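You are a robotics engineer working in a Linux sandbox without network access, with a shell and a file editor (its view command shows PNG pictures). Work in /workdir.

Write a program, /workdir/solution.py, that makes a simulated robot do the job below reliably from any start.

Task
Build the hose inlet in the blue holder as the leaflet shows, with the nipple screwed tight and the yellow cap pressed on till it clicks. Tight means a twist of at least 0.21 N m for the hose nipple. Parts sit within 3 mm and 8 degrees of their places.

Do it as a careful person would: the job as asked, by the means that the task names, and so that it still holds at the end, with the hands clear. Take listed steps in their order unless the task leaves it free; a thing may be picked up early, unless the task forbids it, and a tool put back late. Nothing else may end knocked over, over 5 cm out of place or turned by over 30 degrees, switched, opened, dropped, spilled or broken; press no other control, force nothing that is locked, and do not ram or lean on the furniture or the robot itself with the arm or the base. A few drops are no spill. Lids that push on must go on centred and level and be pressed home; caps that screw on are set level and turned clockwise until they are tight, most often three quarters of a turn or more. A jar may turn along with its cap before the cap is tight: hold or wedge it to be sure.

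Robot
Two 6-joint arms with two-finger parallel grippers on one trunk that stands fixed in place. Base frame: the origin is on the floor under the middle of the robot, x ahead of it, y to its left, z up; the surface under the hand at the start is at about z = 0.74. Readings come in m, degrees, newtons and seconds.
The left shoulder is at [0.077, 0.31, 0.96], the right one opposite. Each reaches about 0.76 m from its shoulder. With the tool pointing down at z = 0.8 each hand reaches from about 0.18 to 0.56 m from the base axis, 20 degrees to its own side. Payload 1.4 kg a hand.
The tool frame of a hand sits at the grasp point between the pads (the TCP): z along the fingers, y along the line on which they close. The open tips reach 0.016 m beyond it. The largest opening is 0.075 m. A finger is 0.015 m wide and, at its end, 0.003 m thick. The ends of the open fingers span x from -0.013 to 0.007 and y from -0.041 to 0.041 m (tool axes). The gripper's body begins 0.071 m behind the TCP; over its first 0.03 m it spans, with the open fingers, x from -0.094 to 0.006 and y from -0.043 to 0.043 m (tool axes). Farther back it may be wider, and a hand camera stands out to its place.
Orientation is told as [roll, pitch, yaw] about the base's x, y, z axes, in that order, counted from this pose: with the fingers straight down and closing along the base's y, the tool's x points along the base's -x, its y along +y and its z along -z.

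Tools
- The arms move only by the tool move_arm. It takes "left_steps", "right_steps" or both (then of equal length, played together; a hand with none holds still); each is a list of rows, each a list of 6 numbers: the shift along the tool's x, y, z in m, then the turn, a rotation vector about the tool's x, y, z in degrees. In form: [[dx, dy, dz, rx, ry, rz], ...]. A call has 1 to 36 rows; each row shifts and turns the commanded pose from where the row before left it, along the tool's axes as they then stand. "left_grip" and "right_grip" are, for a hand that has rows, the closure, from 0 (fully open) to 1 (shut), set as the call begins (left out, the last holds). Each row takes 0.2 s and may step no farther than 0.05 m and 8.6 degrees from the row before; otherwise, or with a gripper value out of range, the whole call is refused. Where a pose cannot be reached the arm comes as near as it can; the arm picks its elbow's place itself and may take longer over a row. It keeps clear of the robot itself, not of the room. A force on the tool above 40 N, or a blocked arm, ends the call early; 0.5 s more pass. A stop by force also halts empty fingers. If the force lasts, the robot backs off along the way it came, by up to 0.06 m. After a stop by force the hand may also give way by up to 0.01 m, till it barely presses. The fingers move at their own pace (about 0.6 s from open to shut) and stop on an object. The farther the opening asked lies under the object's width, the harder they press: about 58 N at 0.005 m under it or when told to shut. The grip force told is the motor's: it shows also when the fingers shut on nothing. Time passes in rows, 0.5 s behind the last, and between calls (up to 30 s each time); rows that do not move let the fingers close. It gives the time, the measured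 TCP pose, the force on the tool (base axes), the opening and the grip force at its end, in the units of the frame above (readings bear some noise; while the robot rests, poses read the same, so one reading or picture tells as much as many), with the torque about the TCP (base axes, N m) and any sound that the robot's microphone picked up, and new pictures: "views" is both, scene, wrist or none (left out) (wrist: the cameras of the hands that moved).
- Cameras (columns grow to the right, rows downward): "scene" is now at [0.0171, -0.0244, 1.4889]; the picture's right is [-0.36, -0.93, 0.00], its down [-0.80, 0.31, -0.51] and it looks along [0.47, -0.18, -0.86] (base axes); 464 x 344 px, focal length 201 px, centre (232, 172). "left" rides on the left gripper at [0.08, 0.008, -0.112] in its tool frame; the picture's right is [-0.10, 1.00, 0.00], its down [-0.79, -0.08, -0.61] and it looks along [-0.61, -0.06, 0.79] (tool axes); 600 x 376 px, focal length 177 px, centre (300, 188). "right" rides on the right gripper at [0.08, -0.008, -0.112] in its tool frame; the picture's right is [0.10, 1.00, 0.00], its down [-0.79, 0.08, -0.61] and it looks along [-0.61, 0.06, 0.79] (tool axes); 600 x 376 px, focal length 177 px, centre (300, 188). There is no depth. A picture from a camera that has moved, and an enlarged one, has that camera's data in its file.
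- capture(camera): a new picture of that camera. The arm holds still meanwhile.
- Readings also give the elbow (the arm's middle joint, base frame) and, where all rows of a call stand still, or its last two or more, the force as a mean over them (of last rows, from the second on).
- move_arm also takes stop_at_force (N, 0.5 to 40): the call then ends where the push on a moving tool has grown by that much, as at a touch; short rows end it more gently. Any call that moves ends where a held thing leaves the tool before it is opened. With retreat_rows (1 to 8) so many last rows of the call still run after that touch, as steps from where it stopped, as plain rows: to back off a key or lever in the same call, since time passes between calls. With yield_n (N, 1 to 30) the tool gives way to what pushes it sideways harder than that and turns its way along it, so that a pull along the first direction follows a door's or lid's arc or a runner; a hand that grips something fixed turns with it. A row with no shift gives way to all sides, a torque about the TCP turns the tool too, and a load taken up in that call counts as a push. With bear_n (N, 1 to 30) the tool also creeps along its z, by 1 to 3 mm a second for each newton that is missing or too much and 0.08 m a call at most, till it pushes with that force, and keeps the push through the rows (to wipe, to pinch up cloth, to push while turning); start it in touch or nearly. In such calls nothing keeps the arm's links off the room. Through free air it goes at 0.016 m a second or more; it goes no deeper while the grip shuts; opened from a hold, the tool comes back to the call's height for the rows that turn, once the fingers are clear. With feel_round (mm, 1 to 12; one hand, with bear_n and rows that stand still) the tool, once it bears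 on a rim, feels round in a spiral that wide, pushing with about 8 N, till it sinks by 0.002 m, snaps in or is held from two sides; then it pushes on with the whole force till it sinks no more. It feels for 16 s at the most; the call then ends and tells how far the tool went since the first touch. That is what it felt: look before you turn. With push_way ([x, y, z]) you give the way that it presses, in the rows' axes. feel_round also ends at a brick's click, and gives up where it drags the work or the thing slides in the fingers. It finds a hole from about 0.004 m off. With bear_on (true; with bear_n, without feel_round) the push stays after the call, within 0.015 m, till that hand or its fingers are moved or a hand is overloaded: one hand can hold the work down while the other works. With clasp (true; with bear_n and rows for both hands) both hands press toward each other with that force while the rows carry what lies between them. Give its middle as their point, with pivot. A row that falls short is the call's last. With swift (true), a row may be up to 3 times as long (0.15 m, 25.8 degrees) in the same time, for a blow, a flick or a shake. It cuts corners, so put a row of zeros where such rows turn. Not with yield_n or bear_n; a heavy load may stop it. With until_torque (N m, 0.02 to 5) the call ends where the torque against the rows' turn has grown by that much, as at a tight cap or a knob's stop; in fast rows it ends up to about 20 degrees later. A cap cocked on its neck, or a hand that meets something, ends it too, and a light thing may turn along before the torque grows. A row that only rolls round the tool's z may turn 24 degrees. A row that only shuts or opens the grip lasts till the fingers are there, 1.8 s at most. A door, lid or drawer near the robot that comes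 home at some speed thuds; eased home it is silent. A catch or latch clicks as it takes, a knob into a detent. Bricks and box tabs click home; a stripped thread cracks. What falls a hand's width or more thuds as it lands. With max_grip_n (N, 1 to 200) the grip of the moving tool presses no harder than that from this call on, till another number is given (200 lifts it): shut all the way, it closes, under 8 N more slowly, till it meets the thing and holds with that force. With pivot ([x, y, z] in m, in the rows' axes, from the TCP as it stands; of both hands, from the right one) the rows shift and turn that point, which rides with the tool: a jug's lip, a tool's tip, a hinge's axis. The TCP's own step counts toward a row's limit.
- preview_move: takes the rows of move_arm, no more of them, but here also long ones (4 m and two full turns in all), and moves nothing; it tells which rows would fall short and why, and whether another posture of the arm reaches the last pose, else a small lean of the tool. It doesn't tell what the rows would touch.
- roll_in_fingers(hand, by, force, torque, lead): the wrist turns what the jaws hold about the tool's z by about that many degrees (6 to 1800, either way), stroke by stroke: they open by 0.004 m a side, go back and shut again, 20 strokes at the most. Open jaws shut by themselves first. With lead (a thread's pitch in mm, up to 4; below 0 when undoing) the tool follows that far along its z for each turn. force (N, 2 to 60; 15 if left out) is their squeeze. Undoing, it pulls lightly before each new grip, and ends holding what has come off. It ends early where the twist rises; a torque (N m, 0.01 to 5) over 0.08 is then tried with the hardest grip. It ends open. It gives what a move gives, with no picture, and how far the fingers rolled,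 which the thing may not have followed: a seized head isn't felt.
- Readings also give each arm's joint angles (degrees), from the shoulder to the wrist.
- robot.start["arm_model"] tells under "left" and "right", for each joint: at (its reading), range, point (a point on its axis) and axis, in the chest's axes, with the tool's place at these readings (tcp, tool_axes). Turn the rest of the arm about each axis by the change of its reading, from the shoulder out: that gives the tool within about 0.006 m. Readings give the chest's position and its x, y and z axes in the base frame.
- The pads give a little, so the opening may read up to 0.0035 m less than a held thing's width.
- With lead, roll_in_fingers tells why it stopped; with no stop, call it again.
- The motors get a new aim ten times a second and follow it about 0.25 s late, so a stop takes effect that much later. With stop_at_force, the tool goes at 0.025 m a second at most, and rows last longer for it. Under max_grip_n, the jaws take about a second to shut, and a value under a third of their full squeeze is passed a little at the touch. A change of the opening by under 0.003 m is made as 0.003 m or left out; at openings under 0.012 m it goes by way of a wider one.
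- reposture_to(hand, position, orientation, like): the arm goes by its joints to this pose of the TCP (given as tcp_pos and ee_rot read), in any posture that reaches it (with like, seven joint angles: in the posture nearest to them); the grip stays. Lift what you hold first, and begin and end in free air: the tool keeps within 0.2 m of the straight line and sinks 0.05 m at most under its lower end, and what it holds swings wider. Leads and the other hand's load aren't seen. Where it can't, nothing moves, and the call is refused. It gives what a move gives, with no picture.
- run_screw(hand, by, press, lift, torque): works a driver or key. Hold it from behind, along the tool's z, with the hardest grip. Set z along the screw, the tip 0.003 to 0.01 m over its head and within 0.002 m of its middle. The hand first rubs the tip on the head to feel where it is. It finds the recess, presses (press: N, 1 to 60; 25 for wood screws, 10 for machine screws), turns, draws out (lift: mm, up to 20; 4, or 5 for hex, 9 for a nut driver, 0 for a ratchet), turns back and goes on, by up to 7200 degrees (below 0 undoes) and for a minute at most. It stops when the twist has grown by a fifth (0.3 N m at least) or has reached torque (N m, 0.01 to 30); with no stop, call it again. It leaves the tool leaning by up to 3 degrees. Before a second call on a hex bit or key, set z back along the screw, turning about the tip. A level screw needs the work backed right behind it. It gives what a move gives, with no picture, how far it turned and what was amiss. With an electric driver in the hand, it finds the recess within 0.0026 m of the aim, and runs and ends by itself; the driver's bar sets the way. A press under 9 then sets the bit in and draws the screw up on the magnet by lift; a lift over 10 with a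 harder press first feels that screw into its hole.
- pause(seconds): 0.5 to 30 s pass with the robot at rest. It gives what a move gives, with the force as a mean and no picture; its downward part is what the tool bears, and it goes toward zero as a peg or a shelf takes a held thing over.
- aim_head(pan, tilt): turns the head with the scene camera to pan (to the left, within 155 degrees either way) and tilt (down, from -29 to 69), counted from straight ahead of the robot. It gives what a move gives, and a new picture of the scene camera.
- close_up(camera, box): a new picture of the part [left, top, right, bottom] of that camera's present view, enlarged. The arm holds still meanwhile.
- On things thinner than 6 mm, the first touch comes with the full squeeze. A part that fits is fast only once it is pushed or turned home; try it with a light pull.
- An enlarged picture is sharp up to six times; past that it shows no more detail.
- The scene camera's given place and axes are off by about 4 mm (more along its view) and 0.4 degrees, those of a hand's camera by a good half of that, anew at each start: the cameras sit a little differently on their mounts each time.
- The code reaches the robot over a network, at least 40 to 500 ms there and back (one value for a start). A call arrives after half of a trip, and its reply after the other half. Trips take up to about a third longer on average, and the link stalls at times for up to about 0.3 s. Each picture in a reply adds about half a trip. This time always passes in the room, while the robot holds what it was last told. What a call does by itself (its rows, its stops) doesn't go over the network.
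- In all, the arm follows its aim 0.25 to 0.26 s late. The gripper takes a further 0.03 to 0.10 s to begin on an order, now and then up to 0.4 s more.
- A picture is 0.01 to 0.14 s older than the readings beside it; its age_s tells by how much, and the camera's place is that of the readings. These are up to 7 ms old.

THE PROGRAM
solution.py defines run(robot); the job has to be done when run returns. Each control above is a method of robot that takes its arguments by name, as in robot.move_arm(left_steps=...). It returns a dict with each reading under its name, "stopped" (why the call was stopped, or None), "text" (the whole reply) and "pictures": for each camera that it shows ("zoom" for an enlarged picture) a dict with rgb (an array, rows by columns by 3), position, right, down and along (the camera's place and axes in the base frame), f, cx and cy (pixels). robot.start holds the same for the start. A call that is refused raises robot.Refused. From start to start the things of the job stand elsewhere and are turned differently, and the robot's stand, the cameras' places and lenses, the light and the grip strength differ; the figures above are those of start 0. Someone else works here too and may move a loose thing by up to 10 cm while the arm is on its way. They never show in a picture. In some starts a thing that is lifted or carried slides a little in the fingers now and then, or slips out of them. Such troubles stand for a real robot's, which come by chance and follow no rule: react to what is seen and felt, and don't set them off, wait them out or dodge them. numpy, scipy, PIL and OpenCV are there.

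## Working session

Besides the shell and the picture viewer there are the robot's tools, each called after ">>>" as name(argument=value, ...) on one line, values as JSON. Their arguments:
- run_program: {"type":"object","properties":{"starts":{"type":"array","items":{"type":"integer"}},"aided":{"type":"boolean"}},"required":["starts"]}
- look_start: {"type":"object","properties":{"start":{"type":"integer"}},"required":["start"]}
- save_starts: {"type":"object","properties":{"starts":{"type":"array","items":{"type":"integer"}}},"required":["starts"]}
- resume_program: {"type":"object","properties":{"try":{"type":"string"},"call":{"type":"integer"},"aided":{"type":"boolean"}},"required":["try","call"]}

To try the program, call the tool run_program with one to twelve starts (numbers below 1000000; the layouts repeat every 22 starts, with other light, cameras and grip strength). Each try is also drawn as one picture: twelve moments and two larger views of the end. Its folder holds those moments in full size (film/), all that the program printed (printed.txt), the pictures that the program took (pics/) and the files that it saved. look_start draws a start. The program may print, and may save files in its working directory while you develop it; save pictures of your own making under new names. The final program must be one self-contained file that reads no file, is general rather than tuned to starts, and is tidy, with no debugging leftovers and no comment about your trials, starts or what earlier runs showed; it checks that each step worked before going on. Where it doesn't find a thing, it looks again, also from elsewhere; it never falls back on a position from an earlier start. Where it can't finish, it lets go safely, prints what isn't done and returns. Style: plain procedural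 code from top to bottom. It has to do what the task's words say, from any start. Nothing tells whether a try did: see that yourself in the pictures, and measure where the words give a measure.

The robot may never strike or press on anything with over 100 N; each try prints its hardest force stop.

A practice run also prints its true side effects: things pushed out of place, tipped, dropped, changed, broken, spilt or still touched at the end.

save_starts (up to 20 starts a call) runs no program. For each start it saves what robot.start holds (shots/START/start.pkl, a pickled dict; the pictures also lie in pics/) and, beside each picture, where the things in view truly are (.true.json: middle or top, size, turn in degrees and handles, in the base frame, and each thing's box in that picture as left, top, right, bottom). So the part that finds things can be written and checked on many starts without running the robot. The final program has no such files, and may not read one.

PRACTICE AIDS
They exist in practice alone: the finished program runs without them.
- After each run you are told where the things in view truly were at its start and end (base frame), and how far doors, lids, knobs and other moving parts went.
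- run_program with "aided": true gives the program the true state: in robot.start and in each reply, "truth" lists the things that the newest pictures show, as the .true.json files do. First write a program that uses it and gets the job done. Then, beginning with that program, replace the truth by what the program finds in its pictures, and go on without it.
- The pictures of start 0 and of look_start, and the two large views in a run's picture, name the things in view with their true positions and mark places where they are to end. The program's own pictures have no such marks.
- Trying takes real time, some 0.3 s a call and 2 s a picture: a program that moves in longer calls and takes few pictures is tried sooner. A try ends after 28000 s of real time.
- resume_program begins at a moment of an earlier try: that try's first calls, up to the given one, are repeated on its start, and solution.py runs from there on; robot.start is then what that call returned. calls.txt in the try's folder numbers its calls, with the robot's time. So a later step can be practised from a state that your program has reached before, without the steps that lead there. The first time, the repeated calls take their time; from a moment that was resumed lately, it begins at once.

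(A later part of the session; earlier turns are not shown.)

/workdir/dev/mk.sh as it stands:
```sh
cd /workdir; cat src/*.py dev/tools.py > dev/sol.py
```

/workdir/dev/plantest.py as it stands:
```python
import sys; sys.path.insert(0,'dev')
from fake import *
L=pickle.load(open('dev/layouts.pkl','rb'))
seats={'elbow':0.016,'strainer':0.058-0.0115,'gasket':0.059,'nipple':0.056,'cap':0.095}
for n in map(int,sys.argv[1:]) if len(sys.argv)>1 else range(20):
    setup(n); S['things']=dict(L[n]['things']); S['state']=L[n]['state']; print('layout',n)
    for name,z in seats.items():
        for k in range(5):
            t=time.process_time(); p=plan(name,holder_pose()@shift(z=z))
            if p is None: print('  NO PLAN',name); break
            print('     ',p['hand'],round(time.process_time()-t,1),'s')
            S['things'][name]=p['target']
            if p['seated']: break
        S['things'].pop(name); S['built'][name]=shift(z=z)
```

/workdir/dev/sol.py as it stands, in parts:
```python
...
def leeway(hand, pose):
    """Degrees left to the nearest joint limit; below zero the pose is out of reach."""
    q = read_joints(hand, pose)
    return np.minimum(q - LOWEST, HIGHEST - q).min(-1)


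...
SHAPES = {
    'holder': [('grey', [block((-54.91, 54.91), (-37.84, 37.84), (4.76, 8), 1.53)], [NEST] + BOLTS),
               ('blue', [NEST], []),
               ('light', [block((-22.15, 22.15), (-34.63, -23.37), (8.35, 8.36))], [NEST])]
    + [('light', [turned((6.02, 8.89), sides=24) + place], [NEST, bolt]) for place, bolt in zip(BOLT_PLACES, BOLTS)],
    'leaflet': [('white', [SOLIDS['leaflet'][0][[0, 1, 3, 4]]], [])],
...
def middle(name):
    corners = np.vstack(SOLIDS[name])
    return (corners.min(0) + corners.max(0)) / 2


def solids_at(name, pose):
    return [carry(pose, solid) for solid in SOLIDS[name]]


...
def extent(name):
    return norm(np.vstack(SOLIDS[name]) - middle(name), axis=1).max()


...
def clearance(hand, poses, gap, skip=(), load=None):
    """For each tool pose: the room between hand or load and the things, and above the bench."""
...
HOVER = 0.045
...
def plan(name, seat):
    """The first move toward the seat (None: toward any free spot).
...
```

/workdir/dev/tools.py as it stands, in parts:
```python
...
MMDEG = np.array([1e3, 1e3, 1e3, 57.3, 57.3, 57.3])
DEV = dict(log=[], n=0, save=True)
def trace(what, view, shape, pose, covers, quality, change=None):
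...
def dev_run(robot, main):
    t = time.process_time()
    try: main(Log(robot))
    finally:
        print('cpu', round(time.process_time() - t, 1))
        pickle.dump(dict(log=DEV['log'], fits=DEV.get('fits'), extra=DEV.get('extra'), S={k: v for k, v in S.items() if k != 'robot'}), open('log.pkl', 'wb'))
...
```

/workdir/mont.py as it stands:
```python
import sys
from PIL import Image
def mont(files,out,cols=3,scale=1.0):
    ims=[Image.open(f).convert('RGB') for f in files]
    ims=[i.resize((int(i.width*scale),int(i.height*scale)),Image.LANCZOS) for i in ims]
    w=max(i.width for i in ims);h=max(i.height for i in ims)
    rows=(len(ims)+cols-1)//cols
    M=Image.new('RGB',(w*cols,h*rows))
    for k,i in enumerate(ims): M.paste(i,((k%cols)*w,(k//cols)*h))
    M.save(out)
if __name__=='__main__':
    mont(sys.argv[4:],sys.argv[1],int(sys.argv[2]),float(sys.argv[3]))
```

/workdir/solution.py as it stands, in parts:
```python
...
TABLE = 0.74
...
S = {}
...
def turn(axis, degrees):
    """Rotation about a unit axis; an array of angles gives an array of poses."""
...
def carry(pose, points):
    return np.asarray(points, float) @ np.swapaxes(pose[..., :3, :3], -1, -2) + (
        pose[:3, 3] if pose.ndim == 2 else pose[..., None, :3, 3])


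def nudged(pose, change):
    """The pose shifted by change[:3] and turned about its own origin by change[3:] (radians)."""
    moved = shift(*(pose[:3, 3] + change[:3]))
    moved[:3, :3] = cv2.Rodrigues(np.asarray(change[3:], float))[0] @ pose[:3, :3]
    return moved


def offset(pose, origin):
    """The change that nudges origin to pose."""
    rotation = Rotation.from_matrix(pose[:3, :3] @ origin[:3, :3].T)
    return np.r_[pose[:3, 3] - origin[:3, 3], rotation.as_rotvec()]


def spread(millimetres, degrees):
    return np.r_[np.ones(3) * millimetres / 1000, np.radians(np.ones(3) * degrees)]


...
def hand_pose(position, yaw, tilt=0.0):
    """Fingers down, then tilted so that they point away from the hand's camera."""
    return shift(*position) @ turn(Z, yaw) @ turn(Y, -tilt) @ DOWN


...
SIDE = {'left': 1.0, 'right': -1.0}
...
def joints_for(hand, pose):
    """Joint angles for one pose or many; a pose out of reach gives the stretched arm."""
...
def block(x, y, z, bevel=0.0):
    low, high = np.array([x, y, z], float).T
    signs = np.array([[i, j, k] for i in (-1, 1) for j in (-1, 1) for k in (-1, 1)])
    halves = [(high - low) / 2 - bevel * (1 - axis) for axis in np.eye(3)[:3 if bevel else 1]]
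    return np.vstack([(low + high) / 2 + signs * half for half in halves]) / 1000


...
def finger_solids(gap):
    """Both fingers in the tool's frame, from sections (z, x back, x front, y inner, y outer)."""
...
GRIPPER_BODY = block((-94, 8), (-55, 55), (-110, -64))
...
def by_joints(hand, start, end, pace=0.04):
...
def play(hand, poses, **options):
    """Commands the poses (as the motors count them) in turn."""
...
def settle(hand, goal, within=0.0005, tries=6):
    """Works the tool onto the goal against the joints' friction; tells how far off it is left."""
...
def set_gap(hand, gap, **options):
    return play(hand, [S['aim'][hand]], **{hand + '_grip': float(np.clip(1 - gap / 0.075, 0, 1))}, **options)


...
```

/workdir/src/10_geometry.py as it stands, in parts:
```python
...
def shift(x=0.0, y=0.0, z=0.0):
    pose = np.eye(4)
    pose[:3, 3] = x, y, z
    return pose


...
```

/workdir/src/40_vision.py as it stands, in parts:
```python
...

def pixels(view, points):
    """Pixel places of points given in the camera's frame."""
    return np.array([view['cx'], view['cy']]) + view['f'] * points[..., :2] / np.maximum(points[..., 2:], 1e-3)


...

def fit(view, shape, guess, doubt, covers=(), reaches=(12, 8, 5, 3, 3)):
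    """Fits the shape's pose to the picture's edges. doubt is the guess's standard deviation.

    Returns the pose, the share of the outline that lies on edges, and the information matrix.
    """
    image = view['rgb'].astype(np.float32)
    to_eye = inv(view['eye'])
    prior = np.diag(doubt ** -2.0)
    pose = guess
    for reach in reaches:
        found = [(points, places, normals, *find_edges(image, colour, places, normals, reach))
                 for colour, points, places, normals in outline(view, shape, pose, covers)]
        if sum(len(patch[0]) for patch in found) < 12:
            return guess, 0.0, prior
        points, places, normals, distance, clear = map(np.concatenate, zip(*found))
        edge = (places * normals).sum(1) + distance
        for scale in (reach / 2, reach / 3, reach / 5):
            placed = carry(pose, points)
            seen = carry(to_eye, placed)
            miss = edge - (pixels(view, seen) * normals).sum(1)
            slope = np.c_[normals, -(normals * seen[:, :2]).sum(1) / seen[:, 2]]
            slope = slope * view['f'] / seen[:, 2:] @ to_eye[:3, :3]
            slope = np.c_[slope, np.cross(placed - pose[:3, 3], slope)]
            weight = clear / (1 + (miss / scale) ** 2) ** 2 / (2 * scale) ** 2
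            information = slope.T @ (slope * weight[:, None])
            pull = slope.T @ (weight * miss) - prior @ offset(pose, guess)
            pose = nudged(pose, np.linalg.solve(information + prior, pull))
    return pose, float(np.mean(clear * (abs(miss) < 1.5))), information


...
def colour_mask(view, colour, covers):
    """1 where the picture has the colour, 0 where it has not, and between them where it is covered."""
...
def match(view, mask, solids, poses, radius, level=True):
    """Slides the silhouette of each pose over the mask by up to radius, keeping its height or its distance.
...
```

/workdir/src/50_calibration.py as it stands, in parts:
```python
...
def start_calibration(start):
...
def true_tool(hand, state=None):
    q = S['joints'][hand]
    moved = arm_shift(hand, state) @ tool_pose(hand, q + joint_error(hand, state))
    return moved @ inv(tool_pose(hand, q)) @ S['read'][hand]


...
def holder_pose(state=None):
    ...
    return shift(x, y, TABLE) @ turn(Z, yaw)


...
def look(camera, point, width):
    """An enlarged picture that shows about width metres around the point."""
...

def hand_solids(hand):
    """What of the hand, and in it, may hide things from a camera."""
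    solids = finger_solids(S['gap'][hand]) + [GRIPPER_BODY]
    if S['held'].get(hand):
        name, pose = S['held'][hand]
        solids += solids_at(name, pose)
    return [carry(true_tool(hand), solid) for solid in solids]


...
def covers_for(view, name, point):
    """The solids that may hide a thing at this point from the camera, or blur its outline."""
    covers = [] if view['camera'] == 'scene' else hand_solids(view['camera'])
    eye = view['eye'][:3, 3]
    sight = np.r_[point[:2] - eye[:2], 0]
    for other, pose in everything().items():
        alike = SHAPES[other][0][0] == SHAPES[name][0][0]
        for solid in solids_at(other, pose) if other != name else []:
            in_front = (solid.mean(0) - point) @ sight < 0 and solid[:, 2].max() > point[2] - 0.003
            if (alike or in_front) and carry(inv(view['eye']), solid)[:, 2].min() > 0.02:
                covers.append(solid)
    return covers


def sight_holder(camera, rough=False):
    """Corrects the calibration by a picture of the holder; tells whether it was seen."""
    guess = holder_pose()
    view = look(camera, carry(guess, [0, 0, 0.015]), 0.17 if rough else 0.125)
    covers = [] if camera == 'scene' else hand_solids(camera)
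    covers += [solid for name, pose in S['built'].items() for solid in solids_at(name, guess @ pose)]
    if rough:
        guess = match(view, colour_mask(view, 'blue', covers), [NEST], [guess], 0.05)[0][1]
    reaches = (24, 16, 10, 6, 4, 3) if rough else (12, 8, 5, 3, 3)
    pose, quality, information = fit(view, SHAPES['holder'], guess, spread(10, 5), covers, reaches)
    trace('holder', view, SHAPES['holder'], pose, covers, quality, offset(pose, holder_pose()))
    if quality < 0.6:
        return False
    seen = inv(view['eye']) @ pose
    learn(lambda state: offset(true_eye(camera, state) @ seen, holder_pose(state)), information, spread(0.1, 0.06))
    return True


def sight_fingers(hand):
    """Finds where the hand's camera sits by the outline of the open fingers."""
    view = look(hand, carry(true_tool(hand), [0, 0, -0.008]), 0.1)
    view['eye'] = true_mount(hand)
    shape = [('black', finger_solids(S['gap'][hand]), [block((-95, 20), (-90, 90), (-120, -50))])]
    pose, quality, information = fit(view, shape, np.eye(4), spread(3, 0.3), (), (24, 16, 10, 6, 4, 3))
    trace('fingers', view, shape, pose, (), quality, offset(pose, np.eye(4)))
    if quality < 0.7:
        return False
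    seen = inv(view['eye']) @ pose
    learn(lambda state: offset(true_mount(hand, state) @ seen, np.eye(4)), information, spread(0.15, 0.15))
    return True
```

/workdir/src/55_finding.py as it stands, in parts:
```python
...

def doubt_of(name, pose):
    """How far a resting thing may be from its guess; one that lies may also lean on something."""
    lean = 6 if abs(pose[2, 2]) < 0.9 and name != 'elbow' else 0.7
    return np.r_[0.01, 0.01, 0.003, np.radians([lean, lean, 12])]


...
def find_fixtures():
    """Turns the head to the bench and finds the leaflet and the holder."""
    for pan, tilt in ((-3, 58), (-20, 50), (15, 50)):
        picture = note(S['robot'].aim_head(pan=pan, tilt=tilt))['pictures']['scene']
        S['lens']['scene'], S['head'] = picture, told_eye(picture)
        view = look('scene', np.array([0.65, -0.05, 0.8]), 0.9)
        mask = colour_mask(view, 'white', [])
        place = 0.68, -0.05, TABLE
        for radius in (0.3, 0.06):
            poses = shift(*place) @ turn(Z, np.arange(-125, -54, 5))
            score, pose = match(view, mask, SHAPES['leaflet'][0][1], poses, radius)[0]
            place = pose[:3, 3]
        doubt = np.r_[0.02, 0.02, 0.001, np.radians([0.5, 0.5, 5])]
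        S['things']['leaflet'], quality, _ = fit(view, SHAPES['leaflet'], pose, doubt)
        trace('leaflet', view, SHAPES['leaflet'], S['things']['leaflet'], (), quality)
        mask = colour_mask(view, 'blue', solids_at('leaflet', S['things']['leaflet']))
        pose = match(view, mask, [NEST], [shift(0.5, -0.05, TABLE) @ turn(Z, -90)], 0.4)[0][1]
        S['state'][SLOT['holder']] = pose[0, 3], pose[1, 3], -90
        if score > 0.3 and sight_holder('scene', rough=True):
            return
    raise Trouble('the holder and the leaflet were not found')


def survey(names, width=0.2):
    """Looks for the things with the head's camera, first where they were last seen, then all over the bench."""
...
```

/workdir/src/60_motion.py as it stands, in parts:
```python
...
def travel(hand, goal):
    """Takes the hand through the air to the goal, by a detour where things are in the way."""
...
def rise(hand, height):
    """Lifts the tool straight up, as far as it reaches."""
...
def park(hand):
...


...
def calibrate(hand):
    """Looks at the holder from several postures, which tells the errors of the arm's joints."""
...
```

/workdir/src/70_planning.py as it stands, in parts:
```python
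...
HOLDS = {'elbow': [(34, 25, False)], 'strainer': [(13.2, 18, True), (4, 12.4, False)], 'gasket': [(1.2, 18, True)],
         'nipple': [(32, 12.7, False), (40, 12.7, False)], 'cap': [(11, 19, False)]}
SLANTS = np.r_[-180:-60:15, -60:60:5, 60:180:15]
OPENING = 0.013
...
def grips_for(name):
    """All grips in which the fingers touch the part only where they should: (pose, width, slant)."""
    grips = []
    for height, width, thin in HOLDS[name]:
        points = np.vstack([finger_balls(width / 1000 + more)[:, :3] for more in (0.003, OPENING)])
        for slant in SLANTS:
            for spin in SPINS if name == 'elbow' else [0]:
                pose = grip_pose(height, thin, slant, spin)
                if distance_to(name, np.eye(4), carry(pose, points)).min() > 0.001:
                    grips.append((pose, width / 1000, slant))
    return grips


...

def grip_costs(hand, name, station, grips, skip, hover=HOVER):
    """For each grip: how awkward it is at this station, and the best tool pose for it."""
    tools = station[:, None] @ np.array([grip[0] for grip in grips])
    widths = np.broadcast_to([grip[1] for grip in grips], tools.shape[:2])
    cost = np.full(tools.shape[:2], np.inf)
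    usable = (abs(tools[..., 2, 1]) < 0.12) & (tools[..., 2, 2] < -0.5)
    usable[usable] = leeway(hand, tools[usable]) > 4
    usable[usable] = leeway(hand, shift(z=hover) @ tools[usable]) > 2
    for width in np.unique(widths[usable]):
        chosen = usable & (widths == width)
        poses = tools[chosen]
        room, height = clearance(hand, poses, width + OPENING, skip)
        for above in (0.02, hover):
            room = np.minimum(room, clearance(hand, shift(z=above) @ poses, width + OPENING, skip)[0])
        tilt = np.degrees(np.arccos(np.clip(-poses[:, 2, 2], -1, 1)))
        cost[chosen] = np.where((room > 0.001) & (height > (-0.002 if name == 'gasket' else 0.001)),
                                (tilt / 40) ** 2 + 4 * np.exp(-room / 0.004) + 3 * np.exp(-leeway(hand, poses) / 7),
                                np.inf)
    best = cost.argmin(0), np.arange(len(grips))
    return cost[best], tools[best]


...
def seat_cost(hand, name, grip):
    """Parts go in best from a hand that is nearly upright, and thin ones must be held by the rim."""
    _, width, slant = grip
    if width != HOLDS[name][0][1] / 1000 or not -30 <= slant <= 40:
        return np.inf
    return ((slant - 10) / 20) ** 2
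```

```bash
cd /workdir && python dev/plantest.py 2>&1 | grep -v '^      ' | awk '/layout/{print; next} /NO PLAN/{print; next} {printf "   %s c%s st%s a%s t%s\n",$2,$4,$6,$8,$0~/tilt/?$(NF):""}' | paste -sd' ' | sed 's/layout/\nlayout/g'
```

```text
layout 0    elbow c0.4 st1/2 a10 t10    strainer c0.3 st1/2 a10 t10    gasket c1.9 st1/2 a25 t25    nipple c7.8 st27/77 a-40 t40    nipple c0.4 st1/2 a10 t10    cap c1.5 st1/2 a25 t25 
layout 1    elbow c0.3 st1/2 a10 t10    strainer c0.3 st1/2 a10 t10    gasket c0.6 st1/2 a10 t10    nipple c9.8 st38/77 a120 t30    nipple c5.3 st52/77 a50 t50    nipple c0.2 st1/2 a10 t10    cap c0.2 st1/2 a10 t10 
layout 2    elbow c0.4 st1/2 a5 t5    strainer c0.8 st1/2 a20 t20    gasket c0.6 st1/2 a10 t10    nipple c8.2 st38/77 a105 t15    nipple c5.3 st27/77 a50 t50    nipple c0.2 st1/2 a10 t10    cap c2.4 st1/5 a30 t30 
layout 3    elbow c4.6 st1/38 a40 t40    strainer c0.8 st1/2 a20 t20    gasket c1.3 st1/2 a20 t20   NO PLAN nipple    cap c0.9 st1/2 a20 t20 
layout 4    elbow c0.6 st1/2 a15 t15    strainer c2.3 st1/5 a30 t30    gasket c0.6 st1/2 a10 t10   NO PLAN nipple    cap c0.2 st1/2 a10 t10 
layout 5    elbow c1.1 st1/2 a20 t20    strainer c0.7 st1/2 a15 t15    gasket c1.2 st1/2 a15 t15    nipple c5.8 st27/77 a-45 t45    nipple c0.8 st1/2 a20 t20    cap c0.9 st1/2 a20 t20 
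layout 6    elbow c2.5 st1/38 a30 t30    strainer c0.1 st1/2 a10 t10    gasket c0.9 st1/2 a15 t15    nipple c7.7 st62/77 a90 t0    nipple c5.2 st27/77 a-45 t45    nipple c0.1 st1/2 a10 t10    cap c0.2 st1/2 a10 t10 
layout 7    elbow c0.5 st1/2 a5 t5    strainer c0.4 st1/2 a15 t15    gasket c1.9 st1/2 a25 t25   NO PLAN nipple    cap c0.4 st1/2 a15 t15 
layout 8    elbow c2.0 st1/2 a25 t25    strainer c0.3 st1/2 a10 t10    gasket c1.9 st1/2 a25 t25    nipple c5.9 st27/77 a-50 t50    nipple c0.4 st1/2 a15 t15    cap c0.4 st1/2 a15 t15 
layout 9    elbow c0.5 st1/2 a5 t5    strainer c0.9 st1/2 a20 t20    gasket c0.7 st1/2 a10 t10    nipple c6.6 st27/77 a-50 t50    nipple c0.4 st1/2 a15 t15    cap c0.4 st1/2 a15 t15 
layout 10    elbow c0.5 st1/2 a5 t5    strainer c0.1 st1/2 a5 t5    gasket c0.6 st1/2 a5 t5    nipple c5.3 st27/77 a-45 t45    nipple c0.1 st1/2 a5 t5    cap c0.1 st1/2 a10 t10 
layout 11    elbow c4.7 st14/38 a35 t35    elbow c0.3 st1/2 a10 t10    strainer c0.2 st1/2 a10 t10    gasket c0.6 st1/2 a10 t10    nipple c5.3 st2/77 a-50 t50    nipple c0.2 st1/2 a10 t10    cap c0.2 st1/2 a10 t10 
layout 12    elbow c0.3 st1/2 a5 t5    strainer c1.4 st1/2 a25 t25    gasket c0.6 st1/2 a5 t5    nipple c5.6 st27/77 a-50 t50    nipple c0.1 st1/2 a5 t5    cap c0.1 st1/2 a10 t10 
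layout 13    elbow c0.3 st1/2 a5 t5    strainer c0.1 st1/2 a10 t10    gasket c0.9 st1/2 a15 t15    nipple c6.0 st27/77 a-55 t55    nipple c0.2 st1/2 a10 t10    cap c0.2 st1/2 a10 t10 
layout 14    elbow c0.7 st1/2 a15 t15    strainer c0.2 st1/2 a10 t10    gasket c0.6 st1/2 a10 t10    nipple c8.0 st59/77 a-90 t0    nipple c5.2 st27/77 a-45 t45    nipple c0.2 st1/2 a10 t10    cap c0.2 st1/2 a10 t10 
layout 15    elbow c0.6 st1/2 a15 t15    strainer c0.9 st1/2 a20 t20    gasket c0.6 st1/2 a5 t5   NO PLAN nipple    cap c0.8 st1/2 a20 t20 
layout 16    elbow c0.3 st1/2 a5 t5    strainer c2.8 st1/5 a30 t30    gasket c0.9 st1/2 a15 t15    nipple c6.3 st2/77 a-55 t55    nipple c0.1 st1/2 a5 t5    cap c0.1 st1/2 a5 t5 
layout 17    elbow c0.3 st1/2 a5 t5   NO PLAN strainer    gasket c2.3 st1/5 a25 t25    nipple c5.7 st27/77 a-45 t45    nipple c0.2 st1/2 a10 t10    cap c0.2 st1/2 a10 t10 
layout 18    elbow c0.9 st1/2 a0 t0    strainer c0.7 st1/2 a15 t15    gasket c1.1 st1/2 a15 t15   NO PLAN nipple    cap c0.6 st1/2 a15 t15 
layout 19    elbow c0.6 st1/2 a15 t15    strainer c0.1 st1/2 a10 t10    gasket c1.9 st1/2 a25 t25    nipple c5.2 st27/77 a-45 t45    nipple c0.1 st1/2 a10 t10    cap c0.4 st1/2 a15 t15
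```

```bash
cd /workdir && python - <<'E'
p='src/70_planning.py'; s=open(p).read()
s=s.replace('''def grip_costs(''','''def backed(tool, distance):
    """The tool drawn off a part: upward, but not along the line on which the fingers close."""
    way = Z - tool[..., 2:3, 1] * tool[..., :3, 1]
    moved = tool.copy()
    moved[..., :3, 3] += distance * way / norm(way, axis=-1, keepdims=True)
    return moved


def grip_costs(''')
s=s.replace("usable = (abs(tools[..., 2, 1]) < 0.12) & (tools[..., 2, 2] < -0.5)","usable = (abs(tools[..., 2, 1]) < 0.65) & (tools[..., 2, 2] < -0.5)")
s=s.replace("leeway(hand, shift(z=hover) @ tools[usable]) > 2","np.minimum(leeway(hand, shift(z=hover) @ tools[usable]),\n                                leeway(hand, backed(tools[usable], hover))) > 2")
s=s.replace("clearance(hand, shift(z=above) @ poses, width + OPENING, skip)[0])","clearance(hand, backed(poses, above), width + OPENING, skip)[0])")
s=s.replace('''        cost[chosen] = np.where((room > 0.001) & (height > (-0.002 if name == 'gasket' else 0.001)),
                                (tilt / 40) ** 2 + 4 * np.exp(-room / 0.004) + 3 * np.exp(-leeway(hand, poses) / 7),
                                np.inf)
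''','''        awkward = ((tilt / 40) ** 2 + 6 * poses[:, 2, 1] ** 2
                   + 4 * np.exp(-room / 0.004) + 3 * np.exp(-leeway(hand, poses) / 7))
        cost[chosen] = np.where((room > 0.001) & (height > (-0.002 if name == 'gasket' else 0)), awkward, np.inf)
''')
open(p,'w').write(s)
E
sh dev/mk.sh; python dev/plantest.py 3 4 7 15 18 1 2 | grep -i -e nipple -e layout; python - <<'E'
import pickle,numpy as np
np.set_printoptions(precision=3,suppress=True,linewidth=200)
L=pickle.load(open('/workdir/dev/layouts.pkl','rb'))
for n in (3,4,7,15,18): P=L[n]['things']['nipple']; print(n,P[:3,3],P[:3,2],L[n]['things']['leaflet'][:3,3],L[n]['things']['leaflet'][:3,0])
E
```

```text
layout 3
  NO PLAN nipple
layout 4
  plan nipple cost 8.6 st 38/77 slant 105 from [0.585 0.099 0.762] tilt 21 to [ 0.322 -0.004  0.763] tilt 15
  plan nipple cost 5.2 st 27/77 slant -45 from [ 0.326 -0.011  0.761] tilt 45 to [0.313 0.004 0.778] tilt 45
  plan nipple cost 0.1 st 1/2 slant 10 from [0.319 0.001 0.782] tilt 10 to [0.446 0.055 0.838] tilt 10
layout 7
  plan nipple cost 5.8 st 27/77 slant -45 from [0.614 0.163 0.762] tilt 45 to [ 0.333 -0.004  0.778] tilt 45
  plan nipple cost 0.4 st 1/2 slant 15 from [ 0.339 -0.001  0.782] tilt 15 to [ 0.503 -0.044  0.838] tilt 15
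layout 15
  NO PLAN nipple
layout 18
  plan nipple cost 7.5 st 27/77 slant -40 from [ 0.663 -0.024  0.761] tilt 55 to [0.334 0.004 0.787] tilt 40
  plan nipple cost 0.5 st 1/2 slant 15 from [ 0.339 -0.001  0.782] tilt 15 to [ 0.54  -0.095  0.838] tilt 15
layout 1
  plan nipple cost 8.7 st 38/77 slant 105 from [0.592 0.101 0.762] tilt 21 to [ 0.322 -0.064  0.763] tilt 15
  plan nipple cost 5.3 st 52/77 slant 50 from [ 0.331 -0.078  0.76 ] tilt 40 to [0.335 0.175 0.787] tilt 50
  plan nipple cost 0.2 st 1/2 slant 10 from [0.339 0.18  0.782] tilt 10 to [0.448 0.003 0.838] tilt 10
layout 2
  plan nipple cost 8.2 st 38/77 slant 105 from [0.577 0.172 0.762] tilt 15 to [ 0.322 -0.084  0.763] tilt 15
  plan nipple cost 5.3 st 27/77 slant 50 from [ 0.331 -0.098  0.76 ] tilt 40 to [ 0.322 -0.087  0.787] tilt 50
  plan nipple cost 0.2 st 1/2 slant 10 from [ 0.319 -0.081  0.782] tilt 10 to [ 0.448 -0.003  0.838] tilt 10
3 [0.517 0.083 0.758] [-0.257  0.926 -0.279] [ 0.782 -0.01   0.74 ] [ 0.267 -0.964  0.006]
4 [0.564 0.077 0.753] [0.753 0.657 0.008] [0.638 0.018 0.739] [-0.071 -0.997 -0.   ]
7 [0.619 0.125 0.753] [-0.075  0.996  0.041] [ 0.608 -0.131  0.741] [-0.076 -0.997  0.003]
15 [0.53  0.035 0.752] [-0.998  0.056 -0.006] [ 0.635 -0.006  0.741] [ 0.208 -0.978  0.005]
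18 [0.666 0.023 0.753] [ 0.021 -0.999  0.029] [ 0.74  -0.002  0.741] [-0.021 -1.     0.   ]
```

```bash
cd /workdir && python mont.py /tmp/a.png 3 1.0 /tmp/fk/3_nipple.png /tmp/fk/15_nipple.png /tmp/fk/14_nipple.png /tmp/fk/0_nipple.png /tmp/fk/17_nipple.png /tmp/fk/13_nipple.png; python - <<'E'
import pickle
for n in (3,15,14,13):
    D=pickle.load(open(f'/workdir/dev/mosaic/{n}.pkl','rb')); print(n,D['truth']['hose nipple'],D['truth']['inlet parts board'])
E
```

```text
3 {'name': 'hose nipple', 'centre': [0.498, 0.104, 0.756], 'size': [0.03, 0.026, 0.052], 'yaw': -151.0, 'tilt': 80, 'foot_top_z': [0.738, 0.773]} {'name': 'inlet parts board', 'centre': [0.434, 0.068, 0.751], 'size': [0.165, 0.056, 0.022], 'yaw': -124.0, 'tilt': 0, 'foot_top_z': [0.74, 0.762]}
15 {'name': 'hose nipple', 'centre': [0.501, 0.036, 0.754], 'size': [0.03, 0.026, 0.052], 'yaw': -94.0, 'tilt': 87, 'foot_top_z': [0.74, 0.768]} {'name': 'inlet parts board', 'centre': [0.337, 0.251, 0.751], 'size': [0.165, 0.056, 0.022], 'yaw': -106.0, 'tilt': 0, 'foot_top_z': [0.74, 0.762]}
14 {'name': 'hose nipple', 'centre': [0.34, 0.329, 0.752], 'size': [0.03, 0.026, 0.052], 'yaw': -130.0, 'tilt': 106, 'foot_top_z': [0.731, 0.774]} {'name': 'inlet parts board', 'centre': [0.37, 0.231, 0.751], 'size': [0.165, 0.056, 0.022], 'yaw': -102.0, 'tilt': 0, 'foot_top_z': [0.74, 0.762]}
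13 {'name': 'hose nipple', 'centre': [0.379, 0.046, 0.753], 'size': [0.03, 0.026, 0.052], 'yaw': -153.0, 'tilt': 90, 'foot_top_z': [0.74, 0.766]} {'name': 'inlet parts board', 'centre': [0.494, 0.149, 0.751], 'size': [0.165, 0.056, 0.022], 'yaw': -58.0, 'tilt': 0, 'foot_top_z': [0.74, 0.762]}
```

View /tmp/a.png

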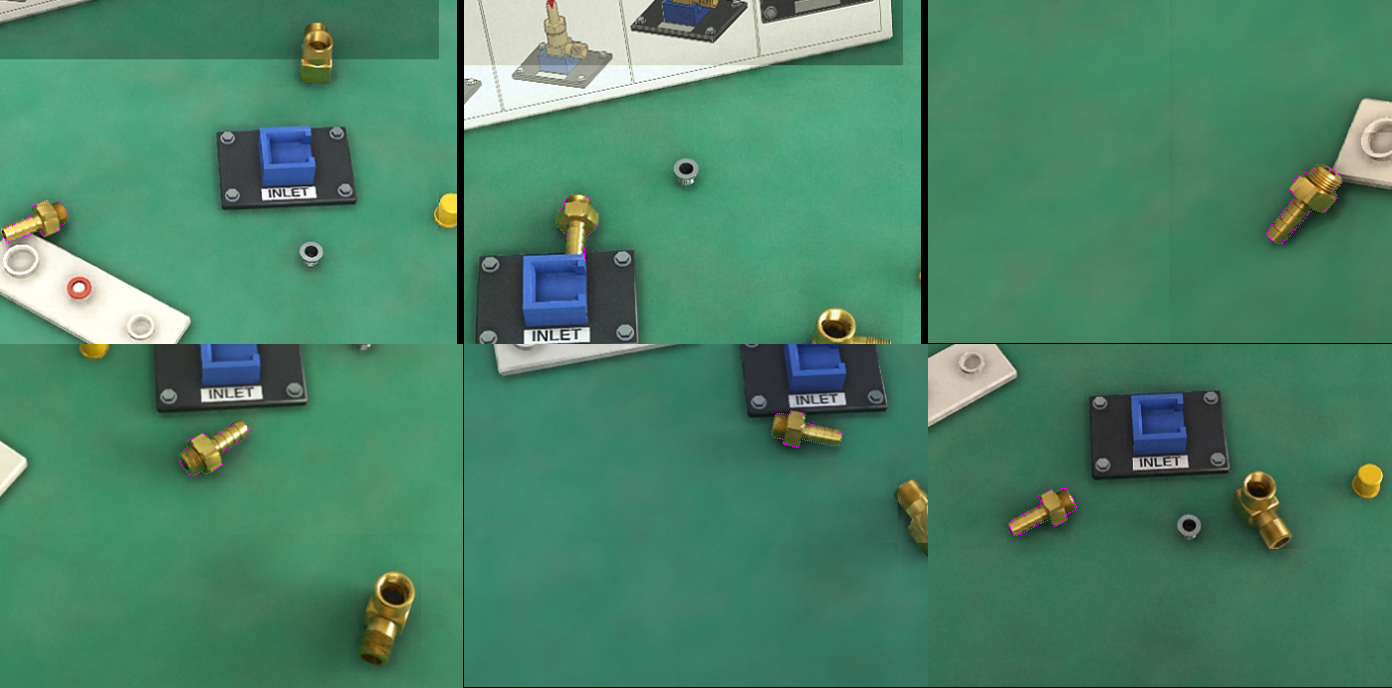

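```bash
cd /workdir && python - <<'E'
p='src/70_planning.py'; s=open(p).read()
s=s.replace("""         'nipple': [(32, 12.7, False), (40, 12.7, False)], 'cap'""","""         'nipple': [(32, 12.7, False), (40, 12.7, False), (16, 30, False), (3, 19.2, False)],
         'cap'""")
s=s.replace("""    \"\"\"All grips in which the fingers touch the part only where they should: (pose, width, slant).\"\"\"
    grips = []
    for height, width, thin in HOLDS[name]:""","""    \"\"\"All grips in which the fingers touch the part only where they should: (pose, width, slant, rank).\"\"\"
    grips = []
    for rank, (height, width, thin) in enumerate(HOLDS[name]):""")
s=s.replace("grips.append((pose, width / 1000, slant))","grips.append((pose, width / 1000, slant, rank))")
s=s.replace("    return cost[best], tools[best]","    return cost[best] + [0.2 * grip[3] ** 2 for grip in grips], tools[best]")
s=s.replace("""    _, width, slant = grip
    if width != HOLDS[name][0][1] / 1000 or not -30 <= slant <= 40:""","""    _, _, slant, rank = grip
    if rank or not -30 <= slant <= 40:""")
open(p,'w').write(s)
E
sh dev/mk.sh; python dev/plantest.py 3 15 14 0 17 | grep -i -e nipple -e layout
```

```text
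layout 3
  plan nipple cost 12.8 st 60/77 slant -90 from [0.515 0.087 0.767] tilt 16 to [0.361 0.192 0.763] tilt 0
  plan nipple cost 5.9 st 27/77 slant -45 from [0.329 0.174 0.761] tilt 45 to [ 0.304 -0.047  0.778] tilt 45
  plan nipple cost 0.8 st 1/2 slant 20 from [ 0.301 -0.042  0.782] tilt 20 to [ 0.557 -0.099  0.838] tilt 20
layout 15
  plan nipple cost 9.7 st 59/77 slant -75 from [0.513 0.036 0.762] tilt 15 to [0.328 0.08  0.763] tilt 15
  plan nipple cost 5.2 st 27/77 slant -45 from [0.308 0.08  0.761] tilt 45 to [0.313 0.004 0.778] tilt 45
  plan nipple cost 0.2 st 1/2 slant 10 from [0.319 0.001 0.782] tilt 10 to [0.452 0.051 0.838] tilt 10
layout 14
  plan nipple cost 8.4 st 59/77 slant -90 from [0.336 0.339 0.757] tilt 15 to [0.307 0.06  0.763] tilt 0
  plan nipple cost 5.2 st 27/77 slant -45 from [0.308 0.06  0.761] tilt 45 to [0.313 0.024 0.778] tilt 45
  plan nipple cost 0.2 st 1/2 slant 10 from [0.319 0.021 0.782] tilt 10 to [0.456 0.05  0.838] tilt 10
layout 0
  plan nipple cost 6.3 st 27/77 slant -50 from [ 0.433 -0.053  0.761] tilt 41 to [0.333 0.004 0.778] tilt 50
  plan nipple cost 0.4 st 1/2 slant 10 from [ 0.339 -0.001  0.782] tilt 10 to [ 0.503 -0.058  0.838] tilt 10
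layout 17
  plan nipple cost 6.0 st 27/77 slant -45 from [ 0.437 -0.152  0.759] tilt 47 to [0.333 0.004 0.778] tilt 45
  plan nipple cost 0.2 st 1/2 slant 10 from [ 0.339 -0.001  0.782] tilt 10 to [ 0.499 -0.152  0.838] tilt 10
```

```bash
cd /workdir && python - <<'E'
p='src/40_vision.py'; s=open(p).read()
s=s.replace("    prior = np.diag(doubt ** -2.0)\n","    prior = inv(doubt)\n")
s=s.replace("doubt is the guess's standard deviation.","doubt is the guess's covariance.")
s=s.replace('''def fit(view''','''def doubt_about(pose, millimetres, degrees, frame=None):
    """The covariance of a pose that may be shifted along and turned about the axes of a frame."""
    frame = shift(*pose[:3, 3]) if frame is None else frame
    axes = frame[:3, :3]
    root = np.block([[axes, np.cross(axes.T, pose[:3, 3] - frame[:3, 3]).T], [np.zeros((3, 3)), axes]])
    root = root * spread(np.array(millimetres), np.array(degrees))
    return root @ root.T


def fit(view''')
open(p,'w').write(s)
p='src/50_calibration.py'; s=open(p).read()
s=s.replace("guess, spread(10, 5), covers, reaches)","guess, doubt_about(guess, 10, 5), covers, reaches)")
s=s.replace("fit(view, shape, np.eye(4), spread(3, 0.3), (), (24, 16, 10, 6, 4, 3))","fit(view, shape, np.eye(4), doubt_about(np.eye(4), 3, 0.3), (), WIDE_SEARCH)")
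s=s.replace("reaches = (24, 16, 10, 6, 4, 3) if rough else (12, 8, 5, 3, 3)","reaches = WIDE_SEARCH if rough else NARROW_SEARCH")
open(p,'w').write(s)
p='src/40_vision.py'; s=open(p).read()
s=s.replace("reaches=(12, 8, 5, 3, 3))","reaches=NARROW_SEARCH)")
s=s.replace("def pixels(view, points):","WIDE_SEARCH, NARROW_SEARCH = (24, 16, 10, 6, 4, 3), (12, 8, 5, 3, 3)\n\n\ndef pixels(view, points):")
open(p,'w').write(s)
p='src/55_finding.py'; s=open(p).read()
s=s.replace("""def doubt_of(name, pose):""","""def doubt_of(name, pose, height=3.0):""")
s=s.replace("    return np.r_[0.01, 0.01, 0.003, np.radians([lean, lean, 12])]","    return doubt_about(pose, (10, 10, height), (lean, lean, 12), shift(*carry(pose, middle(name))))")
s=s.replace("        doubt = np.r_[0.02, 0.02, 0.001, np.radians([0.5, 0.5, 5])]\n","        doubt = doubt_about(pose, (20, 20, 1), (0.5, 0.5, 5))\n")
open(p,'w').write(s)
E
cat > src/75_handling.py <<'E'
# ---------------------------------------------------------------- taking and setting down

GRIP_FORCE = {'elbow': 30, 'strainer': 10, 'gasket': 8, 'nipple': 40, 'cap': 12}


def about(point, rotation):
    return shift(*point) @ rotation @ shift(*-np.asarray(point))


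def best_fit(view, name, guesses, radius, doubt, covers, level=True):
    """Fits the part's outline, starting from the guesses that best suit its colours. Returns (quality, pose)."""
    starts = guesses[:1]
    for colour, solids, _ in SHAPES[name][:2] if radius else []:
        starts += [pose for _, pose in match(view, colour_mask(view, colour, covers), solids,
                                             guesses, radius, level)[:2]]
    fits = [fit(view, SHAPES[name], start, doubt(start), covers, WIDE_SEARCH[1:])[1::-1] for start in starts]
    return max(fits, key=lambda result: result[0])


def levelled(name, pose):
    """The pose without the slight lean that a fit leaves in a standing part."""
    if abs(pose[2, 2]) < 0.995:
        return pose
    lean = np.cross(pose[:3, 2], Z) * np.sign(pose[2, 2])
    return about(carry(pose, middle(name)), nudged(np.eye(4), np.r_[0, 0, 0, lean])) @ pose


def locate(hand, name, radius=0.0):
    """Measures a resting part's pose with the hand's camera; tells whether it is about where it was."""
    guess = S['things'][name]
    point = carry(guess, middle(name))
    view = look(hand, point, 2.4 * extent(name) + 2 * radius + 0.01)
    covers = covers_for(view, name, point)
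    guesses = [guess]
    if radius and name in ('elbow', 'nipple'):
        across = np.cross(guess[:3, 2], Z)
        pitches = (0, -12, 12, -24, 24) if name == 'nipple' and norm(across) > 0.5 else (0,)
        guesses = [about(point, turn(Z, yaw) @ turn(across / max(norm(across), 0.5), pitch)) @ guess @ turn(Z, roll)
                   for yaw in (0, -12, 12) for pitch in pitches for roll in (0, 20, 40)[:3 if name == 'nipple' else 1]]
    quality, pose = best_fit(view, name, guesses, radius, lambda start: doubt_of(name, start, 1.0), covers)
    trace(name, view, SHAPES[name], pose, covers, quality, offset(pose, guess))
    if quality > 0.6:
        S['things'][name] = levelled(name, pose)
    return quality > 0.6


def sight_held(hand, view=None):
    """Measures how the part sits in the fingers; tells whether it is there."""
    name, held = S['held'][hand]
    tool = true_tool(hand)
    guess, pads = tool @ held, tool @ shift(0.001, 0, 0.011)
    point = carry(guess, middle(name))
    view = view or look(hand, point, 2.4 * extent(name) + 0.02)
    covers = covers_for(view, name, point)

    def doubt(start):
        return doubt_about(start, (2, 0.3, 1), (0.5, 5, 1), pads) + doubt_about(start, 0, (0, 0, 5), start)

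    quality, pose = best_fit(view, name, [guess], 0, doubt, covers)
    if quality < 0.75:
        guesses = [pads @ turn(Y, swing) @ inv(pads) @ guess for swing in (0, -10, 10, -20, 20, -35, 35)]
        quality, pose = best_fit(view, name, guesses, 0.01, doubt, covers, level=False)
    trace('held ' + name, view, SHAPES[name], pose, covers, quality, offset(inv(pads) @ pose, inv(pads) @ guess))
    if quality > 0.5:
        S['held'][hand] = name, inv(tool) @ pose
    return quality > 0.5


def nearest(name, pose, grip, tool):
    """The tool pose for this grip on the part that is most like the given one."""
    spin = 0
    if name != 'elbow':
        wanted = inv(pose) @ tool @ inv(grip)
        spin = np.degrees(np.arctan2(wanted[1, 0] - wanted[0, 1], wanted[0, 0] + wanted[1, 1]))
    return pose @ turn(Z, spin) @ grip


def holding(hand, width):
    return -0.006 < S['gap'][hand] - width < 0.003


def pick(name, move):
    """Takes the part as planned; tells whether it is in the hand."""
    hand, grip, tool = move['hand'], move['grip'], move['tool']
    for other in SIDE:
        if other != hand:
            park(other)
    if norm(offset(backed(tool, HOVER), true_tool(hand))) > 0.01:
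        travel(hand, backed(tool, HOVER))
    set_gap(hand, move['width'] + OPENING)
    if not locate(hand, name, 0.02):
        del S['things'][name]
        return False
    change = offset(nearest(name, S['things'][name], grip, tool), tool)
    if norm(change[:3]) > 0.004 or norm(change[3:]) > np.radians(4):
        return False
    for height, within in ((0.016, 0.001), (0, 0.0005)):
        tool = nearest(name, S['things'][name], grip, tool)
        settle(hand, backed(tool, height), within)
        if height and not locate(hand, name):
            rise(hand, HOVER)
            del S['things'][name]
            return False
    trace_state('at grip', hand, tool)
    set_gap(hand, 0, GRIP_FORCE[name])
    trace_state('gripped', hand, tool)
    rest = S['things'].pop(name)
    held = inv(true_tool(hand)) @ rest
    held[1, 3] -= carry(held, [0, 0, grip[2, 3]])[1]
    S['held'][hand] = name, held
    if holding(hand, move['width']):
        rise(hand, HOVER)
        if holding(hand, move['width']) and sight_held(hand):
            return True
    let_go(hand, move['width'])
    return False


def let_go(hand, width):
    """Opens the fingers and draws the hand off."""
    set_gap(hand, width + OPENING)
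    S['held'][hand] = None
    start = true_tool(hand)
    settle(hand, backed(start, 0.015), 0.002, 2)
    rise(hand, HOVER - 0.01)


def tool_for(hand, target, like):
    """The tool pose that puts the held part at the target, with its turn about its own axis as planned."""
    name, held = S['held'][hand]
    return nearest(name, target, inv(held), like)


def set_down(name, move):
    """Carries the part to a spot on the bench and leaves it there."""
    hand = move['hand']
    tool = move['target'] @ move['grip']
    travel(hand, shift(z=0.03) @ tool_for(hand, move['target'], tool))
    if holding(hand, move['width']) and sight_held(hand):
        tool = tool_for(hand, move['target'], tool)
        pose = tool @ S['held'][hand][1]
        tool = shift(z=TABLE - np.vstack(solids_at(name, pose))[:, 2].min()) @ tool
        settle(hand, shift(z=0.005) @ tool, 0.001)
        settle(hand, shift(z=-0.001) @ tool, 0.001, 4)
        trace_state('down', hand, tool)
        S['things'][name] = tool @ S['held'][hand][1]
    let_go(hand, move['width'])
    if name in S['things'] and not locate(hand, name, 0.02):
        del S['things'][name]


E
python - <<'E'
p='/workdir/src/50_calibration.py'; s=open(p).read()
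s=s.replace('''def hand_solids(hand):
    """What of the hand, and in it, may hide things from a camera."""
    solids = finger_solids(S['gap'][hand]) + [GRIPPER_BODY]
    if S['held'].get(hand):''','''def hand_solids(hand, but=None):
    """What of the hand, and in it, may hide things from a camera."""
    solids = finger_solids(S['gap'][hand]) + [GRIPPER_BODY]
    if S['held'].get(hand) and S['held'][hand][0] != but:''')
s=s.replace("covers = [] if view['camera'] == 'scene' else hand_solids(view['camera'])\n    eye","covers = [] if view['camera'] == 'scene' else hand_solids(view['camera'], name)\n    eye")
open(p,'w').write(s)
E
cat >> dev/tools.py <<'E'
def trace_state(what, hand, goal):
    r = DEV['log'][-1][2] if 'left_wrist_force' in DEV['log'][-1][2] else [l[2] for l in DEV['log'] if 'left_wrist_force' in l[2]][-1]
    print(f"  c{len(DEV['log'])} {what}: off {(offset(true_tool(hand), goal)*MMDEG).round(1)} lead {(offset(S['aim'][hand], S['read'][hand])*MMDEG).round(1)} F {r[hand+'_wrist_force']} M {r[hand+'_moment']} gap {S['gap'][hand]} grip {r[hand+'_gripper_force']}")
def save_state(tag):
    pickle.dump({k: v for k, v in S.items() if k != 'robot'}, open(f'state_{tag}.pkl', 'wb')); print('STATE', tag, 'call', len(DEV['log']))
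E
cat > dev/exp4.py <<'E'
def begin(robot):
    S.update(robot=robot,held={},things={},built={},lens=dict(robot.start['pictures']))
    start_calibration(robot.start)
    for h in SIDE:
        goal=hand_pose((0.2, 0.55 * SIDE[h], 0.97), 45 * SIDE[h])
        play(h,by_joints(h,joints_for(h,S['aim'][h]),joints_for(h,goal),0.04))
    find_fixtures(); survey(['board'],0.55); survey(['elbow','nipple','cap','gasket','strainer'])
    for h in SIDE: calibrate(h)
def fetch(name,seat):
    for k in range(8):
        if name not in S['things']:
            for h in SIDE: park(h)
            survey([name])
        move=plan(name,seat)
        if not pick(name,move): continue
        if move['seated']: return move
        set_down(name,move)
def main(robot):
    begin(robot); save_state('cal')
    seat=holder_pose()@shift(z=0.032)
    move=fetch('elbow',holder_pose()@shift(z=0.016)); hand=move['hand']
    like=move['target']@move['grip']
    travel(hand,shift(z=0.02)@tool_for(hand,seat,like))
    sight_holder(hand); sight_held(hand)
    seat=holder_pose()@shift(z=0.032)
    settle(hand,shift(z=0.005)@tool_for(hand,seat,like)); trace_state('above',hand,tool_for(hand,seat,like))
    sight_holder(hand); sight_held(hand)
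    seat=holder_pose()@shift(z=0.032); tool=tool_for(hand,seat,like)
    settle(hand,shift(z=0.003)@tool); trace_state('above',hand,tool)
    for d in range(0,28,2):
        settle(hand,shift(z=-d/1000)@tool,0.0004,2); trace_state(f'd{d}',hand,tool)
        if offset(true_tool(hand),tool)[2]>-d/1000+0.003: break
    sight_held(hand)
    S['built']['elbow']=inv(holder_pose())@true_tool(hand)@S['held'][hand][1]
    print(offset(S['built']['elbow'],np.eye(4))*MMDEG)
    let_go(hand,0.025); sight_holder(hand); save_state('elbow')
    look(hand,carry(holder_pose(),[0,0,0.04]),0.1)
def run(robot): dev_run(robot,main)
E
cat src/*.py dev/tools.py dev/exp4.py > solution.py; sh dev/mk.sh; python dev/fake.py 0 1
```

```text
 0 pics 6 cpu 1.2 leaf 1.00 H 0.85 [  0.503  -0.057 -89.713] | boa 0.88 9mm 0 | elb 0.88 9mm 0 | nip 0.79 8mm 89 | cap 0.99 8mm 0 | gas 0.86 7mm 0 | str 0.93 9mm 0
 1 pics 6 cpu 0.9 leaf 0.72 H 0.86 [  0.448   0.002 -89.719] | boa 0.90 4mm 0 | elb 0.86 3mm 0 | nip 0.87 4mm 90 | cap 0.99 2mm 0 | gas 0.86 3mm 0 | str 0.95 3mm 0
```

>>> run_program(starts=[1])

```text
start 1: the program ran to its end; ended at 177 s after 94 calls; force stops 0; side effects: none; picture: runs/014_start1/film.png
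truly, at the start (base frame, m): inlet elbow middle [0.436, -0.133, 0.761], turned 6.0 degrees; fibre gasket middle [0.453, 0.225, 0.761], turned -93.0 degrees; hose nipple middle [0.592, 0.094, 0.753], turned 118.0 degrees; dust cap middle [0.329, 0.039, 0.75], turned -76.0 degrees; inlet parts board middle [0.453, 0.225, 0.751], turned -93.0 degrees
truly, at the end (base frame, m): inlet elbow middle [0.45, -0.012, 0.781], turned -90.0 degrees; mesh strainer middle [0.519, 0.075, 0.747], turned -54.0 degrees; fibre gasket middle [0.453, 0.225, 0.761], turned -93.0 degrees; hose nipple middle [0.592, 0.094, 0.753], turned 118.0 degrees; dust cap middle [0.329, 0.039, 0.75], turned -76.0 degrees; inlet parts board middle [0.453, 0.225, 0.751], turned -93.0 degrees; leaflet middle [0.748, -0.024, 0.873], turned -93.0 degrees
right q=0.82 [ 0.4 -1.5  0.3 -0.3  0.   0.3]
  c41 at grip: off [-0.1  0.3 -0.1  0.  -0.1  0. ] lead [-0.3 -1.5 -1.7  0.   0.5 -0.1] F [-0.2, 1.3, 0.3] M [-0.01, 0.01, 0.01] gap 0.038 grip 0.1
  c42 gripped: off [-0.   0.2 -0.3  0.2 -0.1 -0.1] lead [-0.4 -1.5 -1.5 -0.2  0.4 -0. ] F [3.8, 2.5, 0.4] M [-0.04, 0.05, -0.02] gap 0.0251 grip 26.8
  [23] c46 held elbow right q=0.88 [ 0.4  0.4 -0.1 -0.3  1.3 -0.4]
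  [24] c48 holder right q=0.97 [ 0.3  0.6  0.5 -0.  -0.1  0.1]
  [25] c49 held elbow right q=0.75 [-0.4 -0.6 -0.3  0.3 -0.6 -0.6]
  c61 above: off [-0.7 -0.2  3.9 -0.1 -0.   0.2] lead [ 3.1  1.8  9.   0.8 -0.5 -0.3] F [1.1, 0.0, -2.2] M [0.04, -0.02, 0.01] gap 0.0251 grip 26.6
  [26] c62 holder right q=0.99 [ 0.5 -0.1  0.5  0.1  0.  -0.1]
  [27] c63 held elbow right q=0.76 [ 0.1 -0.1 -0.1  0.2  0.2  0.5]
  c70 above: off [ 0.  -0.3  3.2 -0.   0.  -0. ] lead [ 3.5  1.8  8.2  0.8 -0.6  0.1] F [0.2, -0.5, -1.9] M [0.0, 0.0, 0.01] gap 0.0251 grip 26.7
  c72 d0: off [ 1.1  0.5  2.7  0.2 -0.3  0. ] lead [ 2.   1.3  4.4  0.5 -0.3  0.1] F [0.4, 0.7, -0.9] M [-0.01, 0.03, 0.03] gap 0.0251 grip 26.6
  c74 d2: off [-0.4 -0.5 -1.3 -0.1  0.2  0.1] lead [ 2.2  2.   4.2  0.6 -0.4  0. ] F [-1.9, -0.4, -1.2] M [0.01, 0.0, 0.01] gap 0.0251 grip 26.6
  c76 d4: off [ 0.6  0.6 -2.2  0.1 -0.1  0.1] lead [ 1.2  0.8  1.8  0.4 -0.2 -0.1] F [-0.5, 0.6, -1.0] M [-0.02, 0.01, -0.01] gap 0.0251 grip 26.5
  c78 d6: off [ 0.1 -0.  -6.3 -0.  -0.   0.1] lead [ 1.7  1.1  4.   0.5 -0.2 -0.2] F [-1.2, -1.2, -0.2] M [0.03, -0.01, 0.01] gap 0.0251 grip 26.6
  c80 d8: off [ 0.1 -0.  -8.  -0.  -0.   0.1] lead [ 1.6  1.   3.5  0.6 -0.2 -0.3] F [0.4, 0.0, -1.2] M [0.01, 0.01, 0.0] gap 0.0251 grip 26.4
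  c82 d10: off [ -0.2   0.2 -11.9  -0.    0.1  -0.2] lead [ 1.8  1.   4.8  0.5 -0.3  0.1] F [-0.5, 0.1, -0.7] M [0.02, -0.01, 0.01] gap 0.0251 grip 26.4
  c82 d12: off [ -0.2   0.2 -11.9  -0.    0.1  -0.2] lead [ 1.8  1.   4.8  0.5 -0.3  0.1] F [-0.5, 0.1, -0.7] M [0.02, -0.01, 0.01] gap 0.0251 grip 26.4
  c84 d14: off [ -0.    0.4 -12.   -0.   -0.    0.2] lead [ 1.5  0.7  2.   0.6 -0.3 -0.2] F [0.6, 0.3, 0.6] M [0.02, 0.03, -0.02] gap 0.0251 grip 26.1
  c86 d16: off [ -0.1   0.5 -12.3   0.1  -0.1   0.1] lead [ 1.5  0.3 -3.5  0.5 -0.1 -0.3] F [2.4, 2.3, 3.3] M [-0.02, 0.12, 0.0] gap 0.0251 grip 26.6
  [28] c87 held elbow right q=0.63 [ 0.5 -0.2 -0.4  0.2 -0.1  0.1]
[-0.114 -0.813 20.035  0.151 -0.062 -0.017]
  [29] c93 holder right q=0.99 [ 0.7 -0.5  0.2  0.   0.1 -0.1]
STATE elbow call 93
cpu 4.1
```

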